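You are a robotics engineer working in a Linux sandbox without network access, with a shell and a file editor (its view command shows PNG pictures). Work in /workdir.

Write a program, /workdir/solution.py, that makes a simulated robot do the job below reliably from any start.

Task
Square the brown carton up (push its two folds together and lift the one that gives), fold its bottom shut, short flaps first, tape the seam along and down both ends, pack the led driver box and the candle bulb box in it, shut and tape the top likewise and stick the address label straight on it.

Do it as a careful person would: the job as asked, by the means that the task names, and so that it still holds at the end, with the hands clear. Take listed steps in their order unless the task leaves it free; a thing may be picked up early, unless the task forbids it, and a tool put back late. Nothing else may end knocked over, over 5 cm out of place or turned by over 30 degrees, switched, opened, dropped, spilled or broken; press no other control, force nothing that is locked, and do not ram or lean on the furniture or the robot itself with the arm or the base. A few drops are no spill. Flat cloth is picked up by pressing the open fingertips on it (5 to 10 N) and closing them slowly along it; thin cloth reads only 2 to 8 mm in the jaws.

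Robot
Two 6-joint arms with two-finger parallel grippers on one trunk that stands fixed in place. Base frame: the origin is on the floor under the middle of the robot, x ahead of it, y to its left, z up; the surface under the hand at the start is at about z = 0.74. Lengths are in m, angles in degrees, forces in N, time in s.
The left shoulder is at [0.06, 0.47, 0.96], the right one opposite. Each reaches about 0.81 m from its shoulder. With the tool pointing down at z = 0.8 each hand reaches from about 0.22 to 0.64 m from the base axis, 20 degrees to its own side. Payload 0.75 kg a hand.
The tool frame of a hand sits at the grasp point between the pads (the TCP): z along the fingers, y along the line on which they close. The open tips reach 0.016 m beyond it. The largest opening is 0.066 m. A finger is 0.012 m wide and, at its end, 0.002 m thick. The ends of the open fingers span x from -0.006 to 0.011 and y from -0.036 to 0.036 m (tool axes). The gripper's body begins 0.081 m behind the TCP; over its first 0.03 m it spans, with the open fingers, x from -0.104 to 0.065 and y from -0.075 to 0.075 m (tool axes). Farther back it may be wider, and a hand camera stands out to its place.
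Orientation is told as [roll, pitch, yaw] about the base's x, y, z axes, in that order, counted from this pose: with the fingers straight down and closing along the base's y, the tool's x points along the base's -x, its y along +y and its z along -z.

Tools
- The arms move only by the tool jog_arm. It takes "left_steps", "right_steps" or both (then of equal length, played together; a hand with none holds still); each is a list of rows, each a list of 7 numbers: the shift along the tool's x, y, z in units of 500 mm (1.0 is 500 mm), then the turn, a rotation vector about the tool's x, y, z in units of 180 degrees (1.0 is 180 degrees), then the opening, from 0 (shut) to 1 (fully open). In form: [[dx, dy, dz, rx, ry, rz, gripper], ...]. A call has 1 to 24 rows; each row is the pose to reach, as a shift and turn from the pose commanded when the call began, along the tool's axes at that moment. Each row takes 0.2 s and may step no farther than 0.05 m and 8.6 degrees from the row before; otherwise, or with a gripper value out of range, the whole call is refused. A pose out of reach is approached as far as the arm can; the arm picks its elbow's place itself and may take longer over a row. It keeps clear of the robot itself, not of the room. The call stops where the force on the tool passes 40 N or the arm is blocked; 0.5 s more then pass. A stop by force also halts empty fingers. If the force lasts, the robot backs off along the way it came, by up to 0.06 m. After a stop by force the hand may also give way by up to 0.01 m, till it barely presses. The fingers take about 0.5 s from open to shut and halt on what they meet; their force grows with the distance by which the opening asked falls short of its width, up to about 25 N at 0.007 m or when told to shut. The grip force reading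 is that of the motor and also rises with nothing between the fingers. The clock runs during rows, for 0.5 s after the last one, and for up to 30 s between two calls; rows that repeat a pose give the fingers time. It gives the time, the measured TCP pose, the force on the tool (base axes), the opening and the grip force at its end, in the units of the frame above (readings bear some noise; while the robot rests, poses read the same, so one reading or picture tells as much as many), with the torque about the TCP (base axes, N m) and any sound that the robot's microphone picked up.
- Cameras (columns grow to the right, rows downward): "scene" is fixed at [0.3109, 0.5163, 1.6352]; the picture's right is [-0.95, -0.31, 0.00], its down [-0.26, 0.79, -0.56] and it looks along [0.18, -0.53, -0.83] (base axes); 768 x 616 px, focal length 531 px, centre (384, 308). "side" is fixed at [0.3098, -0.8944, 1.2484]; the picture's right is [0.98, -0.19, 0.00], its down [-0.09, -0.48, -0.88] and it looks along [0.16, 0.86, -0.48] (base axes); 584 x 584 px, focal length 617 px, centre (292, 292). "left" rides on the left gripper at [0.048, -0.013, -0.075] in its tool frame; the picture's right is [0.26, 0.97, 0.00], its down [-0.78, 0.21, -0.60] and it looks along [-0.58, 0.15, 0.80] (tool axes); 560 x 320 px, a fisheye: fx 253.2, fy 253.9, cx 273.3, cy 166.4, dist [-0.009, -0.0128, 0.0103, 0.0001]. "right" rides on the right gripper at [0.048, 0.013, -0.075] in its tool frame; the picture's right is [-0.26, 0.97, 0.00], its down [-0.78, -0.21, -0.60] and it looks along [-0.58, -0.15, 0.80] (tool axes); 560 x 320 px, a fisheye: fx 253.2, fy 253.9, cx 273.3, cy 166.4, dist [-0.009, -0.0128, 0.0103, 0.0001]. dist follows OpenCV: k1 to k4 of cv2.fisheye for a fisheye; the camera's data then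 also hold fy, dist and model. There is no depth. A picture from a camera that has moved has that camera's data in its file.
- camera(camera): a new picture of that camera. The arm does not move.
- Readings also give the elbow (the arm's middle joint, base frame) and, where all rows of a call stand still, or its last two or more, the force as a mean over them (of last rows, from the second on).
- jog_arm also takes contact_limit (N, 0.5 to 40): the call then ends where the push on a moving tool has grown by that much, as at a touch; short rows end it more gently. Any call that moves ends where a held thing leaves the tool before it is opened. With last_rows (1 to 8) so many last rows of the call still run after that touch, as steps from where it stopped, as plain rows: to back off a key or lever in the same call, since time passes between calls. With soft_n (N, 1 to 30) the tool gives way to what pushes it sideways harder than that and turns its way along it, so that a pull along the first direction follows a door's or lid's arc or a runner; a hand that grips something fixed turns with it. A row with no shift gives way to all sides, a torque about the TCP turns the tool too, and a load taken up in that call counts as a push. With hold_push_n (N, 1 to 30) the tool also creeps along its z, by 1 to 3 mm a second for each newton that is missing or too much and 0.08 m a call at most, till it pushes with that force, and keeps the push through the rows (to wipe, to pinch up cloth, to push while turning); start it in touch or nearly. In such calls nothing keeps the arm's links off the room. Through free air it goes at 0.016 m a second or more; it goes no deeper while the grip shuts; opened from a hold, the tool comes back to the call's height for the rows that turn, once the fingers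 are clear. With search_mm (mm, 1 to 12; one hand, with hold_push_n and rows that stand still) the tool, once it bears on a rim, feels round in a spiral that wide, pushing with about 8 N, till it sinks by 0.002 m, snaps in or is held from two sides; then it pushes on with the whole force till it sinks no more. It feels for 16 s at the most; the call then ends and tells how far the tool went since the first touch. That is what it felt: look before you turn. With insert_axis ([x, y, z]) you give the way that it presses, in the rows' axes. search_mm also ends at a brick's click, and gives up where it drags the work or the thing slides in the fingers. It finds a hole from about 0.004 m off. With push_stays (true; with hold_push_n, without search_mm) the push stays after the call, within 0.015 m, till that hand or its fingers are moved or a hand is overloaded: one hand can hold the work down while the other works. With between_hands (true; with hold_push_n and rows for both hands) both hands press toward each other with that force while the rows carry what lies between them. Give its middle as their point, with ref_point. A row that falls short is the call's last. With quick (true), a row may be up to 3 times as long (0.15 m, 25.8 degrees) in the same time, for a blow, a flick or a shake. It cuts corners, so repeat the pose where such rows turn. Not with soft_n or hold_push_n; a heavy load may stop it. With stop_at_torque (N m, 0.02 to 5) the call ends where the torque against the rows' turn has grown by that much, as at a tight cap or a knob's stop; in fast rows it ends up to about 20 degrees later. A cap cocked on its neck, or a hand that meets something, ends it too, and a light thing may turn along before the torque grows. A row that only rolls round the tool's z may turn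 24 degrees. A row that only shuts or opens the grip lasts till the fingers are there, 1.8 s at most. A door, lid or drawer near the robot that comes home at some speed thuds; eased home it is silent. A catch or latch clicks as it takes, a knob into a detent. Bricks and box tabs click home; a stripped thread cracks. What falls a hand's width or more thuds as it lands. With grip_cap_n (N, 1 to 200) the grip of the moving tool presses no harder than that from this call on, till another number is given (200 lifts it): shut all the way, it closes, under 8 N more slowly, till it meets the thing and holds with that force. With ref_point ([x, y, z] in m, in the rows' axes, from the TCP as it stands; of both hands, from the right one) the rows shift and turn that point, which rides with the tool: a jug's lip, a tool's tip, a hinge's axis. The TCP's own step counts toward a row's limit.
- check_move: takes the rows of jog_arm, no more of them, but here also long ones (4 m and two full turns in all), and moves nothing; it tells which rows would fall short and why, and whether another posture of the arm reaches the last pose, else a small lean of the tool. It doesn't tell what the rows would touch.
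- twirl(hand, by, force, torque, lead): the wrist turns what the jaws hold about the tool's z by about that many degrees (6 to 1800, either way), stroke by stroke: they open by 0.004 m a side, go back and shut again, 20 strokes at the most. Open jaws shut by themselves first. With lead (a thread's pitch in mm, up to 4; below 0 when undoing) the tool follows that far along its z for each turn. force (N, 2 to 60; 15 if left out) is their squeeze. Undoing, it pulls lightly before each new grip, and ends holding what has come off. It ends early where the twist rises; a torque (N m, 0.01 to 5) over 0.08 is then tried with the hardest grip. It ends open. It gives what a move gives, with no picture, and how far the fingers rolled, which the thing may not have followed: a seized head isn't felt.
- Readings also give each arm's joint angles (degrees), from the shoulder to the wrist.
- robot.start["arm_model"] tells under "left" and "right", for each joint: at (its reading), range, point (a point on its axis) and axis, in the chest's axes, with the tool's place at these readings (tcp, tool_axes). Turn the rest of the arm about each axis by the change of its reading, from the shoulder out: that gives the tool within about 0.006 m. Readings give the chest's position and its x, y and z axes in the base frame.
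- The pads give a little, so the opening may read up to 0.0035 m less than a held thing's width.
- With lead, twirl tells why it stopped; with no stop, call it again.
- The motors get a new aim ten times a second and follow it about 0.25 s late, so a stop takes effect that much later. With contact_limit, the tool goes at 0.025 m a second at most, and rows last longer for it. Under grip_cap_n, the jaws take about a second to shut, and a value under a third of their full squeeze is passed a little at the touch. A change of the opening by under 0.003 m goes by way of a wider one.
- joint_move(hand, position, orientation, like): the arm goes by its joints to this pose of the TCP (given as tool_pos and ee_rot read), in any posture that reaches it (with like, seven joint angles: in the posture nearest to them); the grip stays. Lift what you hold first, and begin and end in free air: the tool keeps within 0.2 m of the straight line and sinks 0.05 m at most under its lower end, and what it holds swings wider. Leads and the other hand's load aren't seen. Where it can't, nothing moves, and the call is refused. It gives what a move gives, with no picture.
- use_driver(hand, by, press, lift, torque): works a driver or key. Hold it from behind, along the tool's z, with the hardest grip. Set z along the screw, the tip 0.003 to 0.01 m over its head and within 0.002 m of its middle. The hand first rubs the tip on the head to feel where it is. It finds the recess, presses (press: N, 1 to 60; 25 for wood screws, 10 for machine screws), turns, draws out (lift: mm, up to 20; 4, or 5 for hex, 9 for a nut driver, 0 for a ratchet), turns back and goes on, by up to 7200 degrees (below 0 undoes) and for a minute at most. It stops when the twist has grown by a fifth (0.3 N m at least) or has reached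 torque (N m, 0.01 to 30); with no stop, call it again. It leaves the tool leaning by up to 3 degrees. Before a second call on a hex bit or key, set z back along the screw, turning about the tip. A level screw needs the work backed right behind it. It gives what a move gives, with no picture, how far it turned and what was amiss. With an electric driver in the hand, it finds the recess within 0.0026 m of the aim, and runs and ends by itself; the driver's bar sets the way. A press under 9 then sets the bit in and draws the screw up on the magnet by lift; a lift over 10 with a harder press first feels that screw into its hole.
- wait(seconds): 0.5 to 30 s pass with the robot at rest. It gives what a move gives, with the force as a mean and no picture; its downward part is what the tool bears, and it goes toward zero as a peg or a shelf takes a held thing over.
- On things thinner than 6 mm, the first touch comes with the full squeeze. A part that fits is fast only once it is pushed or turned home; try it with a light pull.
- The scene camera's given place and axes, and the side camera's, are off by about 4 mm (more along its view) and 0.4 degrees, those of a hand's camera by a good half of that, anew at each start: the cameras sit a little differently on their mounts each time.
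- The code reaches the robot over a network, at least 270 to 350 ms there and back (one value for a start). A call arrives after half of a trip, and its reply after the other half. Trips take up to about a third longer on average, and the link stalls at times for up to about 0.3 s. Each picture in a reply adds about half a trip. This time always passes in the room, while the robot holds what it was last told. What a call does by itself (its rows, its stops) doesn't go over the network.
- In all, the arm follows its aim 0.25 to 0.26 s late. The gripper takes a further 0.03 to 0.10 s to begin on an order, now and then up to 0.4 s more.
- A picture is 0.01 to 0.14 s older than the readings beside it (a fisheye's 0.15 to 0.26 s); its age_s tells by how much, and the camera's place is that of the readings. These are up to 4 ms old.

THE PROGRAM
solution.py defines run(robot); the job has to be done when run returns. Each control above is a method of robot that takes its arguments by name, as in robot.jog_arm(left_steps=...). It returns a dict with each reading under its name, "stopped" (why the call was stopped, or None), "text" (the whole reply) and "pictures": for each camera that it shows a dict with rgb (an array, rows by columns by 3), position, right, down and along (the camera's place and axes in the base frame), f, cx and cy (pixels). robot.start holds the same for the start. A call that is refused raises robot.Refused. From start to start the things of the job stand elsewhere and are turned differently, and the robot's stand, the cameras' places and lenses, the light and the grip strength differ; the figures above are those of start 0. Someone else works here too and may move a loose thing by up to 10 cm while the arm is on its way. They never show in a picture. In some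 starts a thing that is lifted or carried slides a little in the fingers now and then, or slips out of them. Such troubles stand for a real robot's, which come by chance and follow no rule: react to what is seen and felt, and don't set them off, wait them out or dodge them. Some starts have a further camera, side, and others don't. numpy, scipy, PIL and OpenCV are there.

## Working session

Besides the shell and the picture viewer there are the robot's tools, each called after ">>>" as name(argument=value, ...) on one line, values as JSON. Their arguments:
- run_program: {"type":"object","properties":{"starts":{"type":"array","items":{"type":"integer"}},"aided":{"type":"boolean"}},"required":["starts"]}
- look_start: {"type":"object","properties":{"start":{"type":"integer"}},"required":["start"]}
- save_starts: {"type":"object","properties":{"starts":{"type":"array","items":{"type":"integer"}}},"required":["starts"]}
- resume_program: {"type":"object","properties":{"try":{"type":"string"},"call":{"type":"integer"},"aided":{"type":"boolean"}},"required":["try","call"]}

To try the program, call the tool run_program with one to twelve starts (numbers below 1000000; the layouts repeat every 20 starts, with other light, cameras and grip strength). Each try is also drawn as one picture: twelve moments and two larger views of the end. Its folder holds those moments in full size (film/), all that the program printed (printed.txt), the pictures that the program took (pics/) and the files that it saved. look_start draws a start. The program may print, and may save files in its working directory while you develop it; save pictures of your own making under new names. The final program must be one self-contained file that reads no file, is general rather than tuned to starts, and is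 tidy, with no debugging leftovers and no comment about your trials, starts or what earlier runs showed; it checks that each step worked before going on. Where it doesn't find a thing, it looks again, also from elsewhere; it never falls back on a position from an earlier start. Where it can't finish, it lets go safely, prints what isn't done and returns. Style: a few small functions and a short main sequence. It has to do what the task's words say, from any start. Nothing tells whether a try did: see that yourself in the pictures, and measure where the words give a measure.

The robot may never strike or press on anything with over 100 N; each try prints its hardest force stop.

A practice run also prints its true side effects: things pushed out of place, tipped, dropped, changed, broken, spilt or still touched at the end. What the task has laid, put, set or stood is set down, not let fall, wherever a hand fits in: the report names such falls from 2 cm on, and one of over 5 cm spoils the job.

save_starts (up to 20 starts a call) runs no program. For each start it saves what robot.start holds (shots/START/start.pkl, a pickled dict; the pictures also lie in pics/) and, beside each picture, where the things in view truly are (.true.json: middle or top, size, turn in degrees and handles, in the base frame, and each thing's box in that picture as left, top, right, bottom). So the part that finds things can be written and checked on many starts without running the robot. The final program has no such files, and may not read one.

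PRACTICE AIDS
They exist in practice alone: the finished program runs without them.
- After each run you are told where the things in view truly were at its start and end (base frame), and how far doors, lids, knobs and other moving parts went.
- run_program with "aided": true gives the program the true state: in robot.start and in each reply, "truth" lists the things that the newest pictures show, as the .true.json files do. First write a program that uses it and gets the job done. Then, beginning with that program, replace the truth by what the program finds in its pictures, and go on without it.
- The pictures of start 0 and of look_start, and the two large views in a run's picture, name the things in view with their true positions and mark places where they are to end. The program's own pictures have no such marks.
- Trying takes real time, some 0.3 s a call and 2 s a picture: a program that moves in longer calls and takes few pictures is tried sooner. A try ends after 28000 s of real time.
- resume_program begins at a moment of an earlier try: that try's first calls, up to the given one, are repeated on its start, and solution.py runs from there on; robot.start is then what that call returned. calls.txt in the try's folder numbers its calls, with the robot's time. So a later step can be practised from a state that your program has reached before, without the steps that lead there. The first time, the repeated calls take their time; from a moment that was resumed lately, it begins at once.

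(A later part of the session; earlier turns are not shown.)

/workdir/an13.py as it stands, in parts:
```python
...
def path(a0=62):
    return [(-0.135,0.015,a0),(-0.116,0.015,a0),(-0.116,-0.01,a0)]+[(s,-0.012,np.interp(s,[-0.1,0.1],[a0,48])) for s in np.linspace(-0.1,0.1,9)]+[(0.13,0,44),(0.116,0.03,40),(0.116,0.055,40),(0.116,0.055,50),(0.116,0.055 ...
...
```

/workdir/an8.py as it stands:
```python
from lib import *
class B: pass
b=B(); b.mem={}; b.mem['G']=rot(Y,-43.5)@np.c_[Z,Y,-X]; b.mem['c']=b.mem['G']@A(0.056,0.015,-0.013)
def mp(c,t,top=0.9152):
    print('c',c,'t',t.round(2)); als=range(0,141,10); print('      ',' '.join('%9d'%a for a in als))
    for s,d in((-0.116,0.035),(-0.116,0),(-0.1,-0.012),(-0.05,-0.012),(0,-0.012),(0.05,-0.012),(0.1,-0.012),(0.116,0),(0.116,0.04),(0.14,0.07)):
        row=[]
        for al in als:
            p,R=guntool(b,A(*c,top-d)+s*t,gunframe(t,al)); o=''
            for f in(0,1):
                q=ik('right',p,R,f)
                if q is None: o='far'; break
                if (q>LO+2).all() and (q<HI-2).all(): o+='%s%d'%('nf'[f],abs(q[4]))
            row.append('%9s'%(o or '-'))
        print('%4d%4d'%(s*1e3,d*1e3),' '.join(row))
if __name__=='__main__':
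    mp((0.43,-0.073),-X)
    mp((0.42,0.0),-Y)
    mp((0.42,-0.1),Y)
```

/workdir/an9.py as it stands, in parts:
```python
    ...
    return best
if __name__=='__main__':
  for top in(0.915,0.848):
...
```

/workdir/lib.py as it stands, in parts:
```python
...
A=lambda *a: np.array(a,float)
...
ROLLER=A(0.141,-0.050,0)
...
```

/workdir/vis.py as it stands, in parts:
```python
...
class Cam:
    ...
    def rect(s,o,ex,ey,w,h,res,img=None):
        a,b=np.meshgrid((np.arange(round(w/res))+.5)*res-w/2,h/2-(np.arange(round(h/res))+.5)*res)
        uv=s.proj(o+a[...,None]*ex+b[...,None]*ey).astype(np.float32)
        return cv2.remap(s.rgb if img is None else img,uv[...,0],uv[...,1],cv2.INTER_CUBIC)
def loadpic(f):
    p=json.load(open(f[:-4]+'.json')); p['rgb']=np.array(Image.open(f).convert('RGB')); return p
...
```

```bash
cd /workdir && for r in 007 008 009 010 011; do echo == $r; grep -v '^\[' runs/${r}_start10/log.txt | cut -c1-150 | head -12; done; cat > rec.py <<'E'
from lib import *
import sys
def rec(run,ns):
    for n in ns:
        f=f'runs/{run}_start10/state_{n}.pkl'
        if not os.path.exists(f): continue
        s=pickle.load(open(f,'rb')); o=f'{run}/{n}'
        for h in('left','right'):
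            p,R=s['cmd'][h]; o+=f" {h[0]} tip{np.round((p+0.016*R[:,2])*1000).astype(int)} z{R[:,2].round(2)} y{R[:,1].round(1)} g{s['open'][h]:.2f} F{s['mem'].get('F'+h,0*Z).round(1)}"
        print(' '.join(o.split()).replace('[ ','['))
if __name__=='__main__': rec(sys.argv[1],range(int(sys.argv[2]),int(sys.argv[3])+1))
E
python3 rec.py 025 35 40; python3 rec.py 026 41 45; python3 rec.py 032 59 68
```

```text
== 007
     carton ([0.403, 0.049, 0.742], 4.0, 0) {'back b': 0.0, 'back t': 0.0, 'back wall': 178.0, 'front b': 0.1, 'front t': 0.1, 'left b': 0.0, 'left t'
     carton ([0.403, 0.049, 0.742], 4.0, 0) {'back b': 0.0, 'back t': 0.0, 'back wall': 178.0, 'front b': 0.1, 'front t': 0.1, 'left b': 0.0, 'left t'
     carton ([0.407, 0.045, 0.742], 3.0, 0) {'back b': 0.0, 'back t': 0.0, 'back wall': 178.0, 'front b': 0.1, 'front t': 0.1, 'left b': 0.0, 'left t'
     carton ([0.407, 0.045, 0.742], 3.0, 0) {'back b': 0.0, 'back t': 0.0, 'back wall': 178.0, 'front b': 0.1, 'front t': 0.1, 'left b': 0.0, 'left t'
     carton ([0.409, 0.044, 0.742], 3.0, 0) {'back b': 0.0, 'back t': 0.0, 'back wall': 178.0, 'front b': 0.1, 'front t': 0.1, 'left b': 0.0, 'left t'
     carton ([0.409, 0.044, 0.742], 3.0, 0) {'back b': 0.0, 'back t': 0.0, 'back wall': 178.0, 'front b': 0.1, 'front t': 0.1, 'left b': 0.0, 'left t'
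left [ 68.8555  41.0908  90.3647 -20.1417  45.5821  85.6564]
right None
== 008
flat [0.4471 0.094  0.74  ] -99.0
  dragged [0.4171 0.147  0.74  ]
  expect [0.4462 0.2421 0.74  ]
flat [0.4341 0.207  0.74  ] -34.0
== 009
flat [0.4471 0.094  0.74  ] -99.0
  dragged [0.4199 0.1562 0.74  ]
  expect [0.4419 0.233  0.74  ]
flat [0.435  0.2124 0.74  ] -40.0
  dragged [0.407  0.1894 0.74  ]
  >> 16 left hand out of reach, approached as far as the arm can: row 9 (row 9: the arm would meet the robot's body; short by 0.029 m and 1.0 degrees)
  expect [0.462  0.2111 0.74  ]
flat [0.407  0.1894 0.74  ] -40.0
  expect [0.462  0.2111 0.74  ]
flat [0.407  0.1894 0.74  ] -40.0
  expect [0.462  0.2111 0.74  ]
flat [0.407  0.1894 0.74  ] -40.0
== 010
flat [0.4471 0.094  0.74  ] -99.0
  dragged [0.4199 0.1562 0.74  ]
  expect [0.4419 0.233  0.74  ]
flat [0.435  0.2124 0.74  ] -40.0
  dragged [0.407  0.1894 0.74  ]
  >> 16 left hand out of reach, approached as far as the arm can: row 9 (row 9: the arm would meet the robot's body; short by 0.028 m and 1.0 degrees)
  >> 17 left hand out of reach, approached as far as the arm can: row 2 (row 2: the arm would meet the robot's body; short by 0.006 m and 0.0 degrees)
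  expect [0.462  0.2111 0.74  ]
  >> 18 left hand out of reach, approached as far as the arm can: row 1 (row 1: the arm would meet the robot's body; short by 0.012 m and 2.0 degrees)
flat [0.407  0.1894 0.74  ] -40.0
  >> 19 left hand out of reach, approached as far as the arm can: row 2 (row 2: the arm would meet the robot's body; short by 0.023 m and 1.0 degrees)
  >> 20 left hand out of reach, approached as far as the arm can: row 2 (row 2: the arm would meet the robot's body; short by 0.011 m and 0.0 degrees)
== 011
flat [0.4471 0.094  0.74  ] -99.0
  dragged [0.4431 0.228  0.74  ]
  expect [0.4198 0.1515 0.74  ]
flat [0.4271 0.2376 0.74  ] -21.0
  dragged [0.4522 0.2061 0.74  ]
  expect [0.4215 0.199  0.74  ]
flat [0.4423 0.2147 0.74  ] 8.0
  expect [0.4543 0.2134 0.74  ]
flat [0.4401 0.2233 0.74  ] -5.0
  expect [0.4326 0.2226 0.74  ]
flat [0.4361 0.2282 0.74  ] 4.0
  expect [0.4421 0.2277 0.74  ]
025/35 l tip[430 232 751] z[0.02 -0.67 -0.74] y[-0. 0.7 -0.7] g0.00 F[0. 0. 0.] r tip[443 -137 752] z[-0.02 0.53 -0.85] y[-1. -0. -0.] g1.00 F[0. 0. 0.]
025/36 l tip[430 228 741] z[0.02 -0.67 -0.74] y[-0. 0.7 -0.7] g0.00 F[0. 0. 0.] r tip[443 -132 743] z[-0.02 0.53 -0.85] y[-1. -0. -0.] g1.00 F[0. 0. 0.]
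025/37 l tip[430 220 743] z[0.02 -0.67 -0.74] y[-0. 0.7 -0.7] g0.00 F[0.1 -3. 0. ] r tip[442 -124 744] z[-0.02 0.53 -0.85] y[-1. -0. -0.] g1.00 F[-0.1 3. 0. ]
025/38 l tip[430 220 743] z[0.02 -0.67 -0.74] y[-0. 0.7 -0.7] g0.00 F[0.2 -5. 0. ] r tip[442 -123 761] z[-0.02 0.53 -0.85] y[-1. -0. -0.] g1.00 F[-0.2 5. -0.3]
025/39 l tip[430 220 743] z[0.02 -0.67 -0.74] y[-0. 0.7 -0.7] g0.00 F[0.3 -9. 0. ] r tip[442 -123 761] z[-0.02 0.53 -0.85] y[-1. -0. -0.] g1.00 F[-0.3 9. -0.5]
025/40 l tip[430 220 743] z[0.02 -0.67 -0.74] y[-0. 0.7 -0.7] g0.00 F[0.4 -12. 0. ] r tip[442 -123 761] z[-0.02 0.53 -0.85] y[-1. -0. -0.] g1.00 F[-0.4 12. -0.6]
026/41 l tip[430 220 743] z[0.02 -0.67 -0.74] y[-0. 0.7 -0.7] g0.00 F[0.3 -8. 0. ] r tip[442 -116 785] z[-0.02 0.57 -0.82] y[-1. -0. 0.] g1.00 F[-0.3 8. 0. ]
026/42 l tip[430 220 743] z[0.02 -0.67 -0.74] y[-0. 0.7 -0.7] g0.00 F[0.2 -5. 0. ] r tip[441 -91 827] z[-0.02 0.64 -0.77] y[-1. -0. -0.] g1.00 F[-0.2 5. 0. ]
026/43 l tip[430 220 743] z[0.02 -0.67 -0.74] y[-0. 0.7 -0.7] g0.00 F[0.1 -4. 0. ] r tip[440 -53 856] z[-0.02 0.7 -0.71] y[-1. -0. -0.] g1.00 F[-0.1 4. 0. ]
026/44 l tip[430 220 743] z[0.02 -0.67 -0.74] y[-0. 0.7 -0.7] g0.00 F[0.1 -4. 0. ] r tip[438 -9 869] z[-0.03 0.77 -0.64] y[-1. -0. -0.] g1.00 F[-0.1 4. 0. ]
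026/45 l tip[430 220 743] z[0.02 -0.67 -0.74] y[-0. 0.7 -0.7] g0.00 F[0.1 -3. 0. ] r tip[438 13 872] z[-0.03 0.77 -0.64] y[-1. -0. -0.] g1.00 F[-0.1 3. 0. ]
032/59 l tip[430 220 743] z[0.02 -0.67 -0.74] y[-0. 0.7 -0.7] g0.00 F[0. 0. 0.] r tip[440 -91 818] z[-0.02 0.87 -0.5 ] y[-0. 0.5 0.9] g0.45 F[0. 0. 0.]
032/60 l tip[430 220 743] z[0.02 -0.67 -0.74] y[-0. 0.7 -0.7] g0.00 F[0. 0. 0.] r tip[438 25 880] z[-0.01 0.53 -0.85] y[-0. 0.8 0.5] g0.45 F[-0.1 3. 0. ]
032/61 l tip[430 220 743] z[0.02 -0.67 -0.74] y[-0. 0.7 -0.7] g0.00 F[0. 0. 0.] r tip[438 25 876] z[-0.01 0.53 -0.85] y[-0. 0.8 0.5] g0.45 F[-0.1 3. -8. ]
032/62 l tip[429 310 943] z[0.02 -0.67 -0.74] y[-0. 0.7 -0.7] g0.00 F[0. 0. 0.] r tip[438 25 876] z[-0.01 0.53 -0.85] y[-0. 0.8 0.5] g0.45 F[-0.1 3. -8. ]
032/63 l tip[435 146 927] z[-0. 0. -1.] y[0. 1. 0.] g0.00 F[0. 0. 0.] r tip[438 25 876] z[-0.01 0.53 -0.85] y[-0. 0.8 0.5] g0.45 F[-0.1 3. -8. ]
032/64 l tip[435 146 887] z[-0. 0. -1.] y[0. 1. 0.] g0.00 F[0. 0. -10.] r tip[438 25 876] z[-0.01 0.53 -0.85] y[-0. 0.8 0.5] g0.45 F[-0.1 3. -8. ]
032/65 l tip[435 146 887] z[-0. 0. -1.] y[0. 1. 0.] g0.00 F[0. 0. -10.] r tip[438 25 876] z[-0.01 0.53 -0.85] y[-0. 0.8 0.5] g0.45 F[-0.1 3. -8. ]
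032/66 l tip[435 146 887] z[-0. 0. -1.] y[0. 1. 0.] g0.00 F[0. 0. -10.] r tip[439 -75 926] z[-0.01 0.53 -0.85] y[-0. 0.8 0.5] g0.45 F[0. 0. 0.]
032/67 l tip[435 194 879] z[0. 0. -1.] y[0. 1. 0.] g0.00 F[0. 0. -7.5] r tip[439 -75 926] z[-0.01 0.53 -0.85] y[-0. 0.8 0.5] g0.45 F[0. 0. 0.]
032/68 l tip[434 236 855] z[0. 0. -1.] y[0. 1. 0.] g0.00 F[0. 0. -5.] r tip[439 -75 926] z[-0.01 0.53 -0.85] y[-0. 0.8 0.5] g0.45 F[0. 0. 0.]
```

```bash
cd /workdir && cat > an15.py <<'E'
from vis import *
import glob
from collections import Counter
C=Counter()
for s in sorted(map(int,os.listdir('shots'))):
    T={}
    for f in glob.glob(f'shots/{s}/pics/*.true.json'):
        for t in json.load(open(f))['things']: T[t['name']]=t
    for n,t in T.items():
        if 'size' in t: C[(n,tuple(t['size']),tuple(t.get('foot_top_z',())))]+=1
    cam=Cam(loadpic(f'shots/{s}/pics/000_scene.png'))
    im=cam.rect(A(0.3,0.0,0.74),-Y,X,0.9,0.3,0.002).astype(float)
    teal=(im[...,1]>im[...,0]*1.12)&(im[...,1]>im[...,2]*0.9)&(im[...,1]>40)
    teal=cv2.morphologyEx(teal.astype(np.uint8),cv2.MORPH_OPEN,np.ones((5,5)))>0
    xs=0.45-(np.arange(150)+.5)*0.002; ys=0.45-(np.arange(450)+.5)*0.002
    pts=np.array([(ys[j],xs[teal[:,j]].min()) for j in range(450) if teal[:,j].any()])
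    best=max(((np.abs(pts[:,1]-x0-k*pts[:,0])<0.003).sum(),x0,k) for x0 in np.arange(0.18,0.32,0.002) for k in np.arange(-0.12,0.12,0.005))
    print(s,'edge %.3f slope %.3f n%d'%(best[1],best[2],best[0]),end=' | ')
print()
for k,v in sorted(C.items()): print(k,v)
E
python3 an15.py; python3 -c "
import pickle
s=pickle.load(open('/workdir/runs/033_start10/state_87.pkl','rb'))
for t in s['tr']:
    if 'carton' in t['name']: print(t['name'][13:],{k:v for k,v in t.items() if k in('centre','pivot','axis','now','top','size')})
"
```

```text
0 edge 0.308 slope 0.000 n309 | 1 edge 0.210 slope -0.005 n384 | 2 edge 0.248 slope 0.005 n305 | 3 edge 0.248 slope 0.000 n120 | 4 edge 0.250 slope 0.005 n326 | 5 edge 0.206 slope -0.005 n375 | 6 edge 0.248 slope 0.005 n348 | 7 edge 0.252 slope 0.005 n308 | 8 edge 0.250 slope -0.005 n266 | 9 edge 0.252 slope 0.000 n367 | 10 edge 0.256 slope -0.005 n261 | 11 edge 0.248 slope 0.010 n164 | 12 edge 0.302 slope 0.000 n376 | 13 edge 0.254 slope 0.005 n349 | 14 edge 0.198 slope -0.005 n331 | 15 edge 0.248 slope 0.000 n393 | 16 edge 0.254 slope -0.005 n393 | 17 edge 0.294 slope 0.000 n316 | 18 edge 0.242 slope 0.010 n450 | 19 edge 0.262 slope -0.005 n405 | 
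('address label', (0.076, 0.114, 0.0), (0.814, 0.816)) 20
('blue tape gun', (0.307, 0.125, 0.058), (0.74, 0.798)) 2
('brown carton', (0.2, 0.101, 0.004), (0.74, 0.743)) 16
('brown carton inside', (0.188, 0.128), ()) 20
('candle bulb box', (0.135, 0.05, 0.04), (0.74, 0.78)) 20
('carton leaflet', (0.42, 0.193, 0.265), (0.74, 1.005)) 1
('label feeder', (0.12, 0.118, 0.075), (0.74, 0.815)) 14
('led driver box', (0.135, 0.05, 0.04), (0.74, 0.78)) 20
('red banana plug', (0.012, 0.012, 0.059), (0.738, 0.753)) 2
('yellow banana plug', (0.012, 0.012, 0.059), (0.738, 0.753)) 2
 {'centre': [0.362, 0.032, 0.861], 'size': [0.2, 0.101, 0.004]}
inside {'top': [0.434, 0.031, 0.906], 'size': [0.188, 0.128]}
left bottom flap {'centre': [0.436, 0.132, 0.944], 'axis': [1.0, -0.03, 0.0], 'pivot': [0.436, 0.132, 0.908], 'now': 0.0}
right bottom flap {'centre': [0.432, -0.072, 0.944], 'axis': [-1.0, 0.03, 0.0], 'pivot': [0.432, -0.072, 0.908], 'now': -0.0}
left wall {'centre': [0.436, 0.132, 0.861], 'axis': [0.0, 0.0, 1.0], 'pivot': [0.506, 0.128, 0.861], 'now': 89.1}
right wall {'centre': [0.432, -0.072, 0.861], 'axis': [0.0, 0.0, 1.0], 'pivot': [0.362, -0.068, 0.861], 'now': 89.1}
back bottom flap {'centre': [0.505, 0.028, 0.948], 'axis': [-0.02, -1.0, 0.0], 'pivot': [0.506, 0.028, 0.912], 'now': 0.2}
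front bottom flap {'centre': [0.362, 0.032, 0.948], 'axis': [0.02, 1.0, 0.0], 'pivot': [0.362, 0.032, 0.912], 'now': 0.9}
left top flap {'centre': [0.436, 0.132, 0.779], 'axis': [-1.0, 0.03, 0.0], 'pivot': [0.436, 0.132, 0.815], 'now': 0.0}
right top flap {'centre': [0.432, -0.072, 0.779], 'axis': [1.0, -0.03, 0.0], 'pivot': [0.432, -0.072, 0.815], 'now': -0.0}
back wall {'centre': [0.506, 0.028, 0.861], 'axis': [0.0, 0.0, 1.0], 'pivot': [0.502, -0.072, 0.861], 'now': 90.9}
front top flap {'centre': [0.362, 0.032, 0.775], 'axis': [-0.02, -1.0, 0.0], 'pivot': [0.362, 0.032, 0.811], 'now': 0.4}
back top flap {'centre': [0.505, 0.028, 0.775], 'axis': [0.02, 1.0, 0.0], 'pivot': [0.506, 0.028, 0.811], 'now': 0.4}
```

```bash
cd /workdir && cat an13.py
```

```text
from an8 import *
import glob
pts=[]
for s in range(20):
    T={}
    for f in glob.glob(f'shots/{s}/pics/*.true.json'):
        for t in json.load(open(f))['things']: T[t['name']]=t
    L=T['address label']; R=rot(Z,L['yaw']); c=A(*L['centre']); d=R[:,1]*np.sign(R[0,1])
    pts+=[c+R@A(a*.038,k*.057,0) for a in(1,0,-1) for k in(1,-1)]+[c+0.026*d+R@A(a*.06,k*.059,0) for a in(1,0,-1) for k in(1,-1)]
pts=np.array(pts); print('nearest',pts[np.argsort(pts[:,0])[:5],:2].round(3).tolist())
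def path(a0=62):
    return [(-0.135,0.015,a0),(-0.116,0.015,a0),(-0.116,-0.01,a0)]+[(s,-0.012,np.interp(s,[-0.1,0.1],[a0,48])) for s in np.linspace(-0.1,0.1,9)]+[(0.13,0,44),(0.116,0.03,40),(0.116,0.055,40),(0.116,0.055,50),(0.116,0.055,58),(0.14,0.055,50)]
def test(c,ps):
    t=rot(Z,ps)@-X; out=[]
    for f in(0,1):
        m=999; reach=0
        for top in(0.915,0.848):
            Q=[]
            for s,d,al in path():
                p,R=guntool(b,A(*c,top-d)+s*t,gunframe(t,al)); reach=max(reach,np.linalg.norm(p-0.1997*R[:,2]-A(.06,-.47,.96)))
                q=ik('right',p,R,f) if not Q else ik_near('right',p,R,Q[-1])
                if q is None: return '-'
                Q.append(q)
            Q=np.array(Q); m=min(m,(Q-LO).min(),(HI-Q).min())
        out.append((m,reach,f))
    m,reach,f=max(out); n=np.cross(Z,t); D=pts-A(*c,0)
    cl=np.hypot(np.maximum(np.abs(D@t)-0.104,0),np.maximum(np.abs(D@n)-0.074,0)).min()
    return '%d/%d/%d%s'%(m,reach*1e3,cl*1e3,'nf'[f])
print(' '*14,''.join('%14d'%p for p in(-40,-35,-30,-25,-20,20,30)))
for c in[(x,y) for x in(0.35,0.37,0.39) for y in(-0.06,-0.02,0,0.02,0.04)]:
    print('%14s'%str(c),''.join('%14s'%test(c,ps) for ps in(-40,-35,-30,-25,-20,20,30)))
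```

```bash
cd /workdir && sed -e 's/for s in range(20):/for s in (0,12,17):/' -e 's/for x in(0.35,0.37,0.39) for y in(-0.06,-0.02,0,0.02,0.04)/for x in(0.35,0.38,0.40,0.42) for y in(-0.07,-0.045,-0.015,0.01)/' -e 's/(-40,-35,-30,-25,-20,20,30)/(-50,-45,-40,-35,-30,-25,-20)/g' an13.py > an16.py && python3 an16.py 2>&1 | tail -19; grep -v print an8.py | head -20
```

```text
nearest [[0.524, -0.245], [0.534, -0.208], [0.541, -0.273], [0.545, -0.172], [0.557, -0.215]]
                          -50           -45           -40           -35           -30           -25           -20
 (0.35, -0.07)              -   14/587/105n   18/560/107f   24/532/109f   17/503/113f    8/475/115f    0/447/113f
(0.35, -0.045)              -             -   16/583/114f   22/554/118f   20/526/124f   12/497/126f    2/467/122f
(0.35, -0.015)              -             -             -   19/582/134f   22/553/139f   14/523/138f    6/494/132f
  (0.35, 0.01)              -             -             -   13/605/149f   23/575/152f   16/546/149f    8/516/144f
 (0.38, -0.07)              -    15/585/77f    21/557/78f    21/528/81f    13/499/86f     3/470/88f   -64/463/85n
(0.38, -0.045)              -             -    19/580/87f    23/551/93f    15/521/98f     7/492/98f    -2/478/94f
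(0.38, -0.015)              -             -             -   22/578/110f   18/549/113f   10/519/111f    1/496/105f
  (0.38, 0.01)              -             -             -   17/601/124f   19/571/126f   12/541/123f    4/513/119f
  (0.4, -0.07)              -    17/584/57f    23/555/58f    18/526/62f    10/497/68f     0/471/70f   -64/474/66n
 (0.4, -0.045)              -             -    21/578/70f    20/549/76f    12/519/81f     4/490/80f    -4/489/75f
 (0.4, -0.015)              -             -             -    22/577/93f    15/547/96f     7/517/93f    -1/507/88f
   (0.4, 0.01)              -             -             -   19/600/108f   16/570/108f    9/539/107f    1/523/105f
 (0.42, -0.07)              -    18/584/38f    23/555/40f    15/525/45f     7/496/51f    -1/483/52f   -64/486/47n
(0.42, -0.045)              -             -    23/578/55f    17/548/60f    10/518/64f     1/497/62f   -61/500/56n
(0.42, -0.015)              -             -             -    19/576/77f    12/546/79f     4/515/76f    -3/518/73f
  (0.42, 0.01)              -             -             -    19/599/91f    14/569/91f     6/538/89f     0/534/86f
from lib import *
class B: pass
b=B(); b.mem={}; b.mem['G']=rot(Y,-43.5)@np.c_[Z,Y,-X]; b.mem['c']=b.mem['G']@A(0.056,0.015,-0.013)
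def mp(c,t,top=0.9152):
    for s,d in((-0.116,0.035),(-0.116,0),(-0.1,-0.012),(-0.05,-0.012),(0,-0.012),(0.05,-0.012),(0.1,-0.012),(0.116,0),(0.116,0.04),(0.14,0.07)):
        row=[]
        for al in als:
            p,R=guntool(b,A(*c,top-d)+s*t,gunframe(t,al)); o=''
            for f in(0,1):
                q=ik('right',p,R,f)
                if q is None: o='far'; break
                if (q>LO+2).all() and (q<HI-2).all(): o+='%s%d'%('nf'[f],abs(q[4]))
            row.append('%9s'%(o or '-'))
if __name__=='__main__':
    mp((0.43,-0.073),-X)
    mp((0.42,0.0),-Y)
    mp((0.42,-0.1),Y)
```

```bash
cd /workdir && python3 rec.py 033 77 86; python3 rec.py 037 88 94; cut -c1-170 runs/037_start10/log.txt | tail -8; python3 rec.py 038 95 112 | cut -c1-200;  cut -c1-170 runs/038_start10/log.txt | tail -12
```

```text
033/78 l tip[435 196 947] z[0. 0. -1.] y[0. 1. 0.] g0.00 F[0. 0. 0.] r tip[439 -75 926] z[-0.01 0.53 -0.85] y[-0. 0.8 0.5] g0.45 F[0. 0. 0.]
033/79 l tip[447 184 913] z[-0.14 -0.81 -0.57] y[-1. 0.2 -0. ] g0.00 F[0. 0. 0.] r tip[396 -111 913] z[0.14 0.81 -0.57] y[1. -0.2 -0. ] g0.45 F[0. 0. 0.]
033/80 l tip[444 165 813] z[-0.14 -0.81 -0.57] y[-1. 0.2 0. ] g0.75 F[0. 0. 0.] r tip[399 -92 813] z[0.14 0.81 -0.57] y[1. -0.2 0. ] g0.75 F[0. 0. 0.]
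033/81 l tip[439 139 813] z[-0.14 -0.81 -0.57] y[-1. 0.2 0. ] g0.75 F[-1.4 -7.9 0. ] r tip[404 -66 813] z[0.14 0.81 -0.57] y[1. -0.2 0. ] g0.75 F[1.4 7.9 0. ]
033/82 l tip[430 134 895] z[-0. -0.97 -0.26] y[-1. 0. -0.] g0.75 F[0. -8. 0.] r tip[430 -74 895] z[0. 0.97 -0.26] y[1. -0. -0.] g0.75 F[0. 8. 0.]
033/83 l tip[430 134 895] z[-0. -1. 0.] y[-0. -0. 1.] g0.75 F[0. -8. 0.] r tip[430 -74 895] z[-0. 1. 0.] y[0. -0. -1.] g0.75 F[0. 8. 0.]
033/84 l tip[430 134 861] z[-0. -1. 0.] y[-0. -0. 1.] g0.75 F[0. -8. 0.] r tip[430 -74 861] z[-0. 1. 0.] y[0. -0. -1.] g0.75 F[0. 8. 0.]
033/85 l tip[430 134 861] z[-0. -1. 0.] y[-0. -0. 1.] g0.75 F[0. -8. 0.] r tip[430 -74 861] z[-0. 1. 0.] y[0. -0. -1.] g0.75 F[0. 8. 0.]
033/86 l tip[430 190 981] z[-0.24 -0.94 -0.24] y[-0.7 -0. 0.7] g0.75 F[0. 0. 0.] r tip[430 -130 981] z[-0.24 0.94 -0.24] y[0.7 -0. -0.7] g0.75 F[0. 0. 0.]
037/88 l tip[439 209 956] z[0.12 -0.42 -0.9 ] y[0.1 0.9 -0.4] g0.75 F[0. 0. 0.] r tip[433 -150 956] z[0.13 0.42 -0.9 ] y[-0. 0.9 0.4] g0.75 F[0. 0. 0.]
037/89 l tip[436 122 911] z[0.14 -0.09 -0.99] y[0. 1. -0.1] g1.00 F[-0. -0. -3.] r tip[433 -63 911] z[0.14 0.08 -0.99] y[0. 1. 0.1] g1.00 F[0. 0. -3.]
037/90 l tip[436 130 890] z[0.14 -0. -0.99] y[0. 1. -0.] g1.00 F[0. 2. -3.5] r tip[432 -70 890] z[0.14 -0. -0.99] y[0. 1. 0.] g1.00 F[-0. -2. -3.5]
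037/91 l tip[436 130 890] z[0.14 -0. -0.99] y[0. 1. -0.] g0.00 F[0. 0. 0.] r tip[432 -70 890] z[0.14 -0. -0.99] y[0. 1. 0.] g0.00 F[0. 0. 0.]
037/92 l tip[436 130 890] z[0.14 -0. -0.99] y[0. 1. -0.] g0.00 F[0. 0. 0.] r tip[432 -70 890] z[0.14 -0. -0.99] y[0. 1. 0.] g0.00 F[0. 0. 0.]
037/93 l tip[436 130 890] z[0.14 -0. -0.99] y[0. 1. -0.] g1.00 F[0. 0. 0.] r tip[432 -70 890] z[0.14 -0. -0.99] y[0. 1. 0.] g1.00 F[0. 0. 0.]
037/94 l tip[438 161 988] z[0.12 -0.34 -0.93] y[0.1 0.9 -0.3] g1.00 F[0. 0. 0.] r tip[433 -101 988] z[0.14 0.34 -0.93] y[-0. 0.9 0.3] g1.00 F[0. 0. 0.]
[90] deep L[437 133 889] e[1 3 0] F[-5 5 3] R[434 -69 896] e[1 1 7] F[-1 0 8] c[364 33 861] y-91 t90 bt2 fb-5 ft3 lb127 lw89 rb110 rw89
[91] pinch L[437 132 890] e[2 2 0] F[-8 9 -1] R[437 -72 895] e[5 -2 5] F[-5 -7 1] c[364 33 862] y-91 t90 bt2 fb-5 lb172 lw90 rb172 rw90
0.0055 0.0043
[94] out L[437 163 988] e[-1 2 0] F[8 -6 2] R[433 -103 986] e[0 -1 -2] F[8 7 1] c[358 35 861] y-92 t90 bt1 fb-1 ft1 lb96 lw88 rb96 rw88
[96] ready L[527 27 962] e[2 0 0] F[18 -11 2] R[331 34 962] e[-4 0 1] F[1 0 3] c[358 35 861] y-92 t90 bt1 fb-1 ft1 lb96 lw88 rb96 rw88
[97] to30 L[484 37 960] e[5 8 -3] F[17 -6 3] R[378 35 964] e[-3 2 1] F[-11 -6 3] c[359 29 861] y-83 t90 bb24 fb24 lb96 lw87 rb96 rw87
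[98] to60 L[469 53 947] e[8 7 3] F[12 -6 6] R[384 24 947] e[-14 9 3] F[2 7 4] c[356 28 861] y-83 t90 bb44 fb42 ft3 lb96 lw90 rb96 rw90
[99] to90 L[477 81 924] e[15 11 4] F[10 -2 11] R[373 6 919] e[-25 14 -1] F[-6 2 11] c[368 30 861] y-79 t90 bb76 bt6 fb27 ft-2 lb96 lw87 rb96 rw87
038/95 l tip[388 281 1038] z[0.12 -0.34 -0.93] y[0.1 0.9 -0.3] g1.00 F[0. 0. 0.] r tip[433 -101 988] z[0.14 0.34 -0.93] y[-0. 0.9 0.3] g1.00 F[0. 0. 0.]
038/96 l tip[388 281 1038] z[0.12 -0.34 -0.93] y[0.1 0.9 -0.3] g1.00 F[0. 0. 0.] r tip[358 39 1026] z[0.01 0.34 -0.94] y[1. -0. -0.] g1.00 F[0. 0. 0.]
038/97 l tip[388 281 1038] z[0.12 -0.34 -0.93] y[0.1 0.9 -0.3] g1.00 F[0. 0. 0.] r tip[358 39 946] z[0.01 0.34 -0.94] y[1. -0. -0.] g0.50 F[0. 0. 0.]
038/98 l tip[388 281 1038] z[0.12 -0.34 -0.93] y[0.1 0.9 -0.3] g1.00 F[0. 0. 0.] r tip[358 39 946] z[0.01 0.34 -0.94] y[1. -0. -0.] g0.00 F[0. 0. 0.]
038/99 l tip[388 281 1038] z[0.12 -0.34 -0.93] y[0.1 0.9 -0.3] g1.00 F[0. 0. 0.] r tip[394 -116 949] z[-0.32 0.11 -0.94] y[0.3 0.9 -0. ] g0.00 F[0. 0. 0.]
038/100 l tip[388 281 1038] z[0.12 -0.34 -0.93] y[0.1 0.9 -0.3] g1.00 F[0. 0. 0.] r tip[415 -142 949] z[-0.34 -0. -0.94] y[-0. 1. -0.] g0.00 F[0. 0. 0.]
038/101 l tip[388 281 1038] z[0.12 -0.34 -0.93] y[0.1 0.9 -0.3] g1.00 F[0. 0. 0.] r tip[415 -142 949] z[-0.34 -0. -0.94] y[-0. 1. -0.] g0.50 F[0. 0. 0.]
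038/102 l tip[388 281 1038] z[0.12 -0.34 -0.93] y[0.1 0.9 -0.3] g1.00 F[0. 0. 0.] r tip[415 -142 1019] z[-0.34 -0. -0.94] y[-0. 1. -0.] g0.50 F[0. 0. 0.]
038/103 l tip[421 46 1026] z[0.03 -0.91 -0.42] y[-1. -0. -0.] g1.00 F[0. 0. 0.] r tip[429 -194 1027] z[-0.03 0.91 -0.42] y[1. 0. 0.] g0.50 F[0. 0. 0.]
038/104 l tip[422 21 966] z[0.03 -0.91 -0.42] y[-1. -0. 0.] g0.70 F[0. 0. 0.] r tip[428 -169 966] z[-0.03 0.91 -0.42] y[1. 0. 0.] g0.70 F[0. 0. 0.]
038/105 l tip[423 -25 963] z[0.03 -0.87 -0.5 ] y[-1. -0. -0.] g0.70 F[0.1 -1.8 -1.1] r tip[427 -123 963] z[-0.03 0.87 -0.5 ] y[1. 0. -0.] g0.70 F[-0.1 1.8 -1.1]
038/106 l tip[424 -48 945] z[0.03 -0.82 -0.57] y[-1. -0. -0.] g0.70 F[0.1 -1.8 -3.1] r tip[426 -100 945] z[-0.03 0.82 -0.57] y[1. 0. -0.] g0.70 F[-0.1 1.8 -3.1]
038/107 l tip[424 -59 918] z[0.03 -0.77 -0.64] y[-1. -0. -0.] g0.70 F[0. -0. -5.1] r tip[425 -89 918] z[-0.03 0.77 -0.64] y[1. 0. -0.] g0.70 F[-0. 0. -5.1]
038/108 l tip[420 76 1026] z[0.03 -0.91 -0.42] y[-1. -0. 0.] g0.70 F[0. 0. 0.] r tip[430 -224 1026] z[-0.03 0.91 -0.42] y[1. 0. 0.] g0.70 F[0. 0. 0.]
038/109 l tip[420 76 1026] z[0.03 -0.91 -0.42] y[-1. -0. 0.] g0.70 F[0. 0. 0.] r tip[430 -224 1026] z[-0.03 0.91 -0.42] y[1. 0. 0.] g0.70 F[0. 0. 0.]
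[98] pinched L[386 282 1037] e[-2 2 -1] F[4 -3 0] R[356 40 943] e[-2 1 -3] F[3 3 0] c[355 35 862] y-91 t90 ft1 lb96 lw87 rb96 rw87
[100] turned L[385 282 1038] e[-3 2 -1] F[4 -1 -1] R[416 -142 951] e[1 0 2] F[-11 -8 -3] c[422 -142 872] y0 t92 fb-2 ft1 lb96 lw87 rb96 rw87
[102] free L[385 283 1038] e[-3 2 -1] F[3 -2 -1] R[416 -141 1022] e[2 1 2] F[-9 -8 -4] c[424 -146 861] y2 t90 bt1 fb-1 ft1 lb96 lw87 rb96 rw87
[104] ready L[420 21 965] e[-2 0 -1] F[0 1 3] R[427 -167 964] e[-1 2 -2] F[1 -1 3] c[424 -146 861] y2 t90 bt1 fb-1 ft1 lb96 lw87 rb96 rw87
[105] to30 L[431 -19 963] e[7 6 1] F[-7 12 2] R[433 -129 963] e[6 -7 0] F[-7 -8 2] c[430 -146 861] y1 t90 bb24 bt1 fb23 ft1 lb96 lw87 rb96 rw87
[106] to60 L[431 -43 945] e[7 5 0] F[-5 9 5] R[432 -106 945] e[6 -6 0] F[-5 -7 5] c[430 -146 861] y1 t90 bb56 bt1 fb54 ft1 lb96 lw87 rb96 rw87
[107] to90 L[424 -59 917] e[0 0 -1] F[-6 6 7] R[427 -89 915] e[2 0 -3] F[-5 -3 7] c[430 -145 861] y1 t90 bb90 bt2 fb90 lb96 lw87 rb96 rw87
[108] off L[420 76 1024] e[1 0 -2] F[7 -6 -2] R[428 -226 1025] e[-2 -2 -1] F[0 0 -3] c[430 -145 861] y1 t90 bb46 bt2 fb46 lb96 lw87 rb96 rw87
```

```bash
cd /workdir && for r in 039 040; do python3 rec.py $r 108 126 | cut -c1-95 | uniq -f1;  cut -c1-150 runs/${r}_start10/log.txt | grep -v '^\[ ' | head -14; done
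```

```text
039/110 l tip[420 76 1026] z[0.03 -0.91 -0.42] y[-1. -0. 0.] g0.70 F[0. 0. 0.] r tip[430 -324 1
039/111 l tip[365 -3 964] z[-0.04 -0.47 -0.88] y[1. 0.3 -0.2] g0.70 F[0. 0. 0.] r tip[430 -324 
039/112 l tip[372 -73 1002] z[0.53 -0.21 -0.82] y[-0.4 -0.9 0. ] g0.70 F[0. 0. 0.] r tip[430 -3
039/113 l tip[372 -73 964] z[0.53 -0.21 -0.82] y[-0.4 -0.9 0. ] g1.00 F[0. 0. 0.] r tip[430 -32
039/114 l tip[372 -73 920] z[0.53 -0.21 -0.82] y[-0.4 -0.9 0. ] g0.85 F[0. 0. -16.] r tip[430 -
039/115 l tip[372 -73 920] z[0.53 -0.21 -0.82] y[-0.4 -0.9 0. ] g0.85 F[0. 0. -16.] r tip[584 -
039/116 l tip[372 -73 920] z[0.53 -0.21 -0.82] y[-0.4 -0.9 0. ] g0.85 F[0. 0. -16.] r tip[609 -
039/118 l tip[372 -73 920] z[0.53 -0.21 -0.82] y[-0.4 -0.9 0. ] g0.85 F[0. 0. -16.] r tip[614 -
039/120 l tip[372 -73 920] z[0.53 -0.21 -0.82] y[-0.4 -0.9 0. ] g0.85 F[0. 0. -16.] r tip[514 -
039/121 l tip[372 -73 920] z[0.53 -0.21 -0.82] y[-0.4 -0.9 0. ] g0.85 F[0. 0. -16.] r tip[484 -
[114] held L[369 -72 916] e[-3 1 -3] F[2 -7 27] R[431 -327 1081] e[1 -3 4] F[2 0 -1] c[429 -145 861] y1 t90 bb90 bt2 fb90 ft2 lb96 lw87 rb96 rw87
[-2. 16. 97. -1. 37.  2.]
[-2. 38. 98. -2. 14.  3.]
  >> 118 right hand out of reach, approached as far as the arm can: row 4 (row 4: the arm can't take that pose from this posture; short by 0.004 m and
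0.0218
     gun pivot 43.4 pry -0.0 tcp in gun [-0.0561 -0.0154  0.0127] roller [ 0.5112 -0.0453  1.0032]
[122] above L[369 -72 916] e[-3 1 -3] F[1 -1 26] R[468 -61 1186] e[-17 4 20] F[-9 -7 -11] c[429 -145 861] y1 t90 bb90 bt2 fb90 ft2 lb96 lw88 rb96 rw88
040/123 l tip[372 -73 920] z[0.53 -0.21 -0.82] y[-0.4 -0.9 0. ] g0.85 F[0. 0. -16.] r tip[485 -
     gun pivot 43.3 pry -0.0 tcp in gun [-0.0557 -0.0152  0.0131] roller [ 0.5112 -0.0452  1.0032]
[123] above L[369 -72 916] e[-3 1 -3] F[0 -1 25] R[475 -72 1136] e[-11 3 8] F[13 8 1] c[429 -145 861] y1 t90 bb90 bt2 fb90 ft2 lb96 lw88 rb96
     gun pivot 43.6 pry 0.1 tcp in gun [-0.0556 -0.0154  0.0131] roller [ 0.5139 -0.074   0.9516]
[125] pressed L[369 -72 916] e[-3 1 -3] F[0 -1 25] R[472 -76 1112] e[-14 0 -1] F[3 1 -2] c[429 -145 861] y1 t90 bb90 bt2 fb90 ft2 lb96 lw88 rb96
     gun pivot 43.3 pry -0.4 tcp in gun [-0.0559 -0.0153  0.0123] roller [ 0.5055 -0.0814  0.9265]
  >> 127 heard: rip
[127] drawn L[369 -72 916] e[-3 1 -3] F[0 -1 25] R[436 -74 1111] e[-15 2 -1] F[7 5 6] c[429 -145 861] y1 t90 bb91 bt2 fb90 ft2 lb96 lw88 rb96
     gun pivot 43.9 pry -0.3 tcp in gun [-0.0563 -0.0151  0.0128] roller [ 0.4695 -0.0812  0.9256]
  >> 129 heard: rip
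[129] drawn L[369 -72 916] e[-3 1 -3] F[0 -1 25] R[401 -74 1111] e[-14 1 -2] F[7 4 5] c[429 -145 861] y1 t90 bb91 bt2 fb90 ft2 lb96 lw88 rb96
     gun pivot 43.8 pry 0.3 tcp in gun [-0.0563 -0.0149  0.0127] roller [ 0.4367 -0.0799  0.9256]
['blue tape gun']
```

```bash
cd /workdir && cat > rec2.py <<'E'
from lib import *
run=sys.argv[1]
import glob
for f in sorted(glob.glob(f'runs/{run}_start10/state_*.pkl'),key=lambda f:int(f.split('_')[-1][:-4])):
    s=pickle.load(open(f,'rb')); p,R=s['cmd']['right']; G=R@s['mem']['G']; r=p+R@s['mem']['c']+G@ROLLER
    print(f.split('_')[-1][:-4],np.round(r*1000).astype(int),'al%.0f'%-np.degrees(np.arctan2(G[2,0],G[2,1])),s['mem']['Fright'].round(1),s['mem']['load_right'][0][0][2])
E
for r in 044 045 047 049 050; do echo == $r; python3 rec2.py $r | uniq -f1 | tr '\n' ';' | tr -s ' '; echo; cut -c1-130 runs/${r}_start10/log.txt | sed 's/ c\[.*//' | head -14; done
```

```text
== 044
137 [336 -73 927] al61 [-2. 0. -5.] 1.5;138 [319 -73 924] al61 [-2. 0. -3.] 1.5;139 [311 -73 913] al61 [-1. 0. -2.] 1.5;141 [315 -73 897] al60 [ 2. 0. -2.] 1.5;142 [315 -73 885] al60 [ 3. 0. -2.] 1.5;143 [315 -73 875] al60 [ 3. 0. -2.] 1.5;144 [315 -73 865] al60 [ 3. 0. -2.] 1.5;146 [309 -73 865] al66 [ 2. 0. -2.] 1.5;147 [303 -73 865] al72 [ 2. 0. -2.] 1.5;148 [297 -73 865] al78 [ 2. 0. -2.] 1.5;150 [267 -73 865] al78 [0. 0. 0.] 1.5;
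[136] start e[3 0 -1] F[2 3 -1] piv44 pry0.3 al68 roller[441 -81 926]
  >> 137 heard: rip, rip
[137] edge e[1 1 -4] F[4 5 5] piv43 pry1.3 al58 roller[349 -77 926]
[ 61. -14. 109.  -0.  35. 138.]
  >> 138 heard: rip
[138] c1 e[2 4 -2] F[4 5 5] piv44 pry1.3 al57 roller[334 -76 926]
[139] c2 e[4 3 7] F[3 3 6] piv44 pry1.4 al55 roller[333 -74 926]
  >> 141 heard: rip
[141] c3 e[10 3 11] F[-2 1 9] piv43 pry5.3 al48 roller[362 -70 926]
[ 65. -15. 115. -11.  27. 146.]
[142] d0.03 e[13 3 14] F[0 2 10] piv44 pry7.7 al43 roller[377 -71 926]
  >> 143 heard: rip
[143] d0.04 e[12 5 17] F[-2 2 11] piv44 pry9.8 al41 roller[384 -66 925]
  >> 144 heard: rip
== 045
138 [307 -73 925] al62 [-3. 0. -3.] 1.5;139 [297 -73 917] al62 [-3. 0. -2.] 1.5;141 [299 -73 900] al61 [-1. 0. -3.] 1.5;142 [312 -73 890] al60 [ 1. 0. -3.] 1.5;143 [315 -73 885] al60 [ 3. 0. -3.] 1.5;144 [315 -73 875] al60 [ 3. 0. -3.] 1.5;145 [315 -73 865] al60 [ 3. 0. -3.] 1.5;147 [309 -73 865] al66 [ 2. 0. -3.] 1.5;148 [303 -73 865] al72 [ 2. 0. -3.] 1.5;149 [297 -73 865] al78 [ 2. 0. -3.] 1.5;151 [267 -73 865] al78 [0. 0. 0.] 1.5;
[ 0.327  -0.073   0.9152]
  >> 138 heard: rip
[138] c1 e[-4 3 -12] F[3 5 -2] piv43 pry0.4 al62 roller[302 -77 911]
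[139] c2 e[-2 5 -13] F[4 7 -2] piv44 pry-0.1 al62 roller[294 -76 902]
[141] c3 e[3 2 -9] F[0 0 0] piv44 pry-0.0 al60 roller[305 -80 890]
[ 68. -15. 116. -10.  30. 153.]
  >> 142 heard: snap
[142] c4 e[0 5 -2] F[-4 -1 5] piv46 pry-1.4 al60 roller[312 -80 887]
[143] d0.03 e[0 7 4] F[-7 -1 7] piv47 pry-4.2 al61 roller[311 -78 887]
[144] d0.04 e[0 9 13] F[-7 0 14] piv48 pry-4.7 al61 roller[312 -74 887]
[145] d0.05 e[-1 11 21] F[-10 -2 18] piv48 pry-4.2 al60 roller[313 -69 886]
[147] al66 e[-3 12 20] F[-10 -4 10] piv47 pry-3.4 al65 roller[309 -67 886]
[148] al72 e[0 12 22] F[-9 -3 10] piv47 pry-2.7 al70 roller[308 -68 888]
[149] al78 e[3 11 25] F[-8 -1 13] piv46 pry-2.7 al76 roller[306 -66 890]
== 047
147 [315 -73 875] al44 [ 2. 0. -2.] 1.5;148 [315 -73 875] al48 [ 2. 0. -2.] 1.5;149 [315 -73 875] al52 [ 2. 0. -2.] 1.5;150 [315 -73 875] al56 [ 2. 0. -2.] 1.5;151 [315 -73 875] al60 [ 2. 0. -2.] 1.5;153 [315 -73 865] al60 [ 2. 0. -2.] 1.5;154 [297 -73 865] al55 [0. 0. 0.] 1.5;156 [267 -73 865] al50 [0. 0. 0.] 1.5;158 [267 -73 945] al45 [0. 0. 0.] 1.5;
[ 0.3269 -0.073   0.9152]
[147] al44 e[10 3 -8] F[-2 3 -8] piv44 pry-6.4 al49 roller[314 -78 855]
  >> 148 heard: snap
[148] al48 e[9 2 -8] F[-2 2 -9] piv44 pry-6.9 al53 roller[311 -76 855]
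[149] al52 e[7 2 -7] F[-1 3 -8] piv44 pry-6.6 al57 roller[311 -77 857]
[150] al56 e[7 3 -4] F[-5 -6 -6] piv44 pry-6.9 al61 roller[309 -79 861]
[151] al60 e[6 4 -2] F[-6 -6 -5] piv45 pry-7.0 al65 roller[307 -78 864]
[153] pull e[2 7 2] F[-4 0 6] piv45 pry-6.9 al65 roller[303 -73 857]
[154] away e[9 2 -5] F[3 7 -4] piv45 pry-7.1 al60 roller[294 -80 849]
[156] away e[9 2 -6] F[1 4 -2] piv45 pry-7.4 al55 roller[264 -80 847]
[158] up e[5 4 -7] F[1 3 -9] piv44 pry-6.8 al49 roller[262 -76 925]
== 049

[ 0.5344 -0.073   0.9152]
Traceback (most recent call last):
  File "solution.py", line 6, in run
    exec(open('/workdir/exp.py').read(),globals()); main(robot)
                                                    ~~~~^^^^^^^
  File "<string>", line 5, in main
  File "/workdir/lib.py", line 130, in go
    return s.rows(out,**k)
           ~~~~~~^^^^^^^^^
  File "/workdir/lib.py", line 107, in rows
    if q is None or (q<LO-1).any() or (q>HI+1).any(): raise ValueError(f'out of reach {h} {p} {q}')
                                                      ^^^^^^^^^^^^^^^^^^^^^^^^^^^^^^^^^^^^^^^^^^^^^
ValueError: out of reach right [ 0.5536 -0.0861  1.1539] None

== 050
124 [554 -73 890] al73 [0. 0. 0.] 1.5;125 [546 -73 897] al73 [-3. 0. 0.] 1.5;127 [546 -73 897] al73 [-5. 0. 0.] 1.5;129 [546 -73 910] al73 [-5. 0. 2.] 1.5;131 [542 -73 923] al73 [-3. 0. 1.] 1.5;132 [532 -73 927] al73 [-3. 0. -2.] 1.5;133 [504 -73 927] al68 [-3. 0. -5.] 1.5;134 [464 -73 927] al62 [-3. 0. -5.] 1.5;
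[ 0.5344 -0.073   0.9152]
[124] out e[-7 -1 17] F[-11 -6 -9] piv43 pry-0.1 al70 roller[557 -76 909]
[125] press e[-6 3 -8] F[14 7 -1] piv44 pry0.5 al71 roller[548 -76 890]
[127] press5 e[-8 3 -10] F[12 4 -4] piv44 pry1.3 al71 roller[546 -76 887]
[129] up e[-12 8 4] F[-8 -6 -7] piv44 pry2.1 al70 roller[546 -68 915]
[131] c1 e[-10 8 -3] F[4 1 -8] piv44 pry1.2 al71 roller[540 -68 920]
[132] c2 e[-4 2 -9] F[16 8 2] piv44 pry1.3 al70 roller[540 -76 919]
  >> 133 heard: rip
[133] c3 e[4 -5 -17] F[14 6 2] piv43 pry6.9 al58 roller[540 -82 919]
  >> 134 heard: rip
[134] top e[-10 5 -15] F[6 4 4] piv46 pry9.7 al51 roller[492 -80 925]
```

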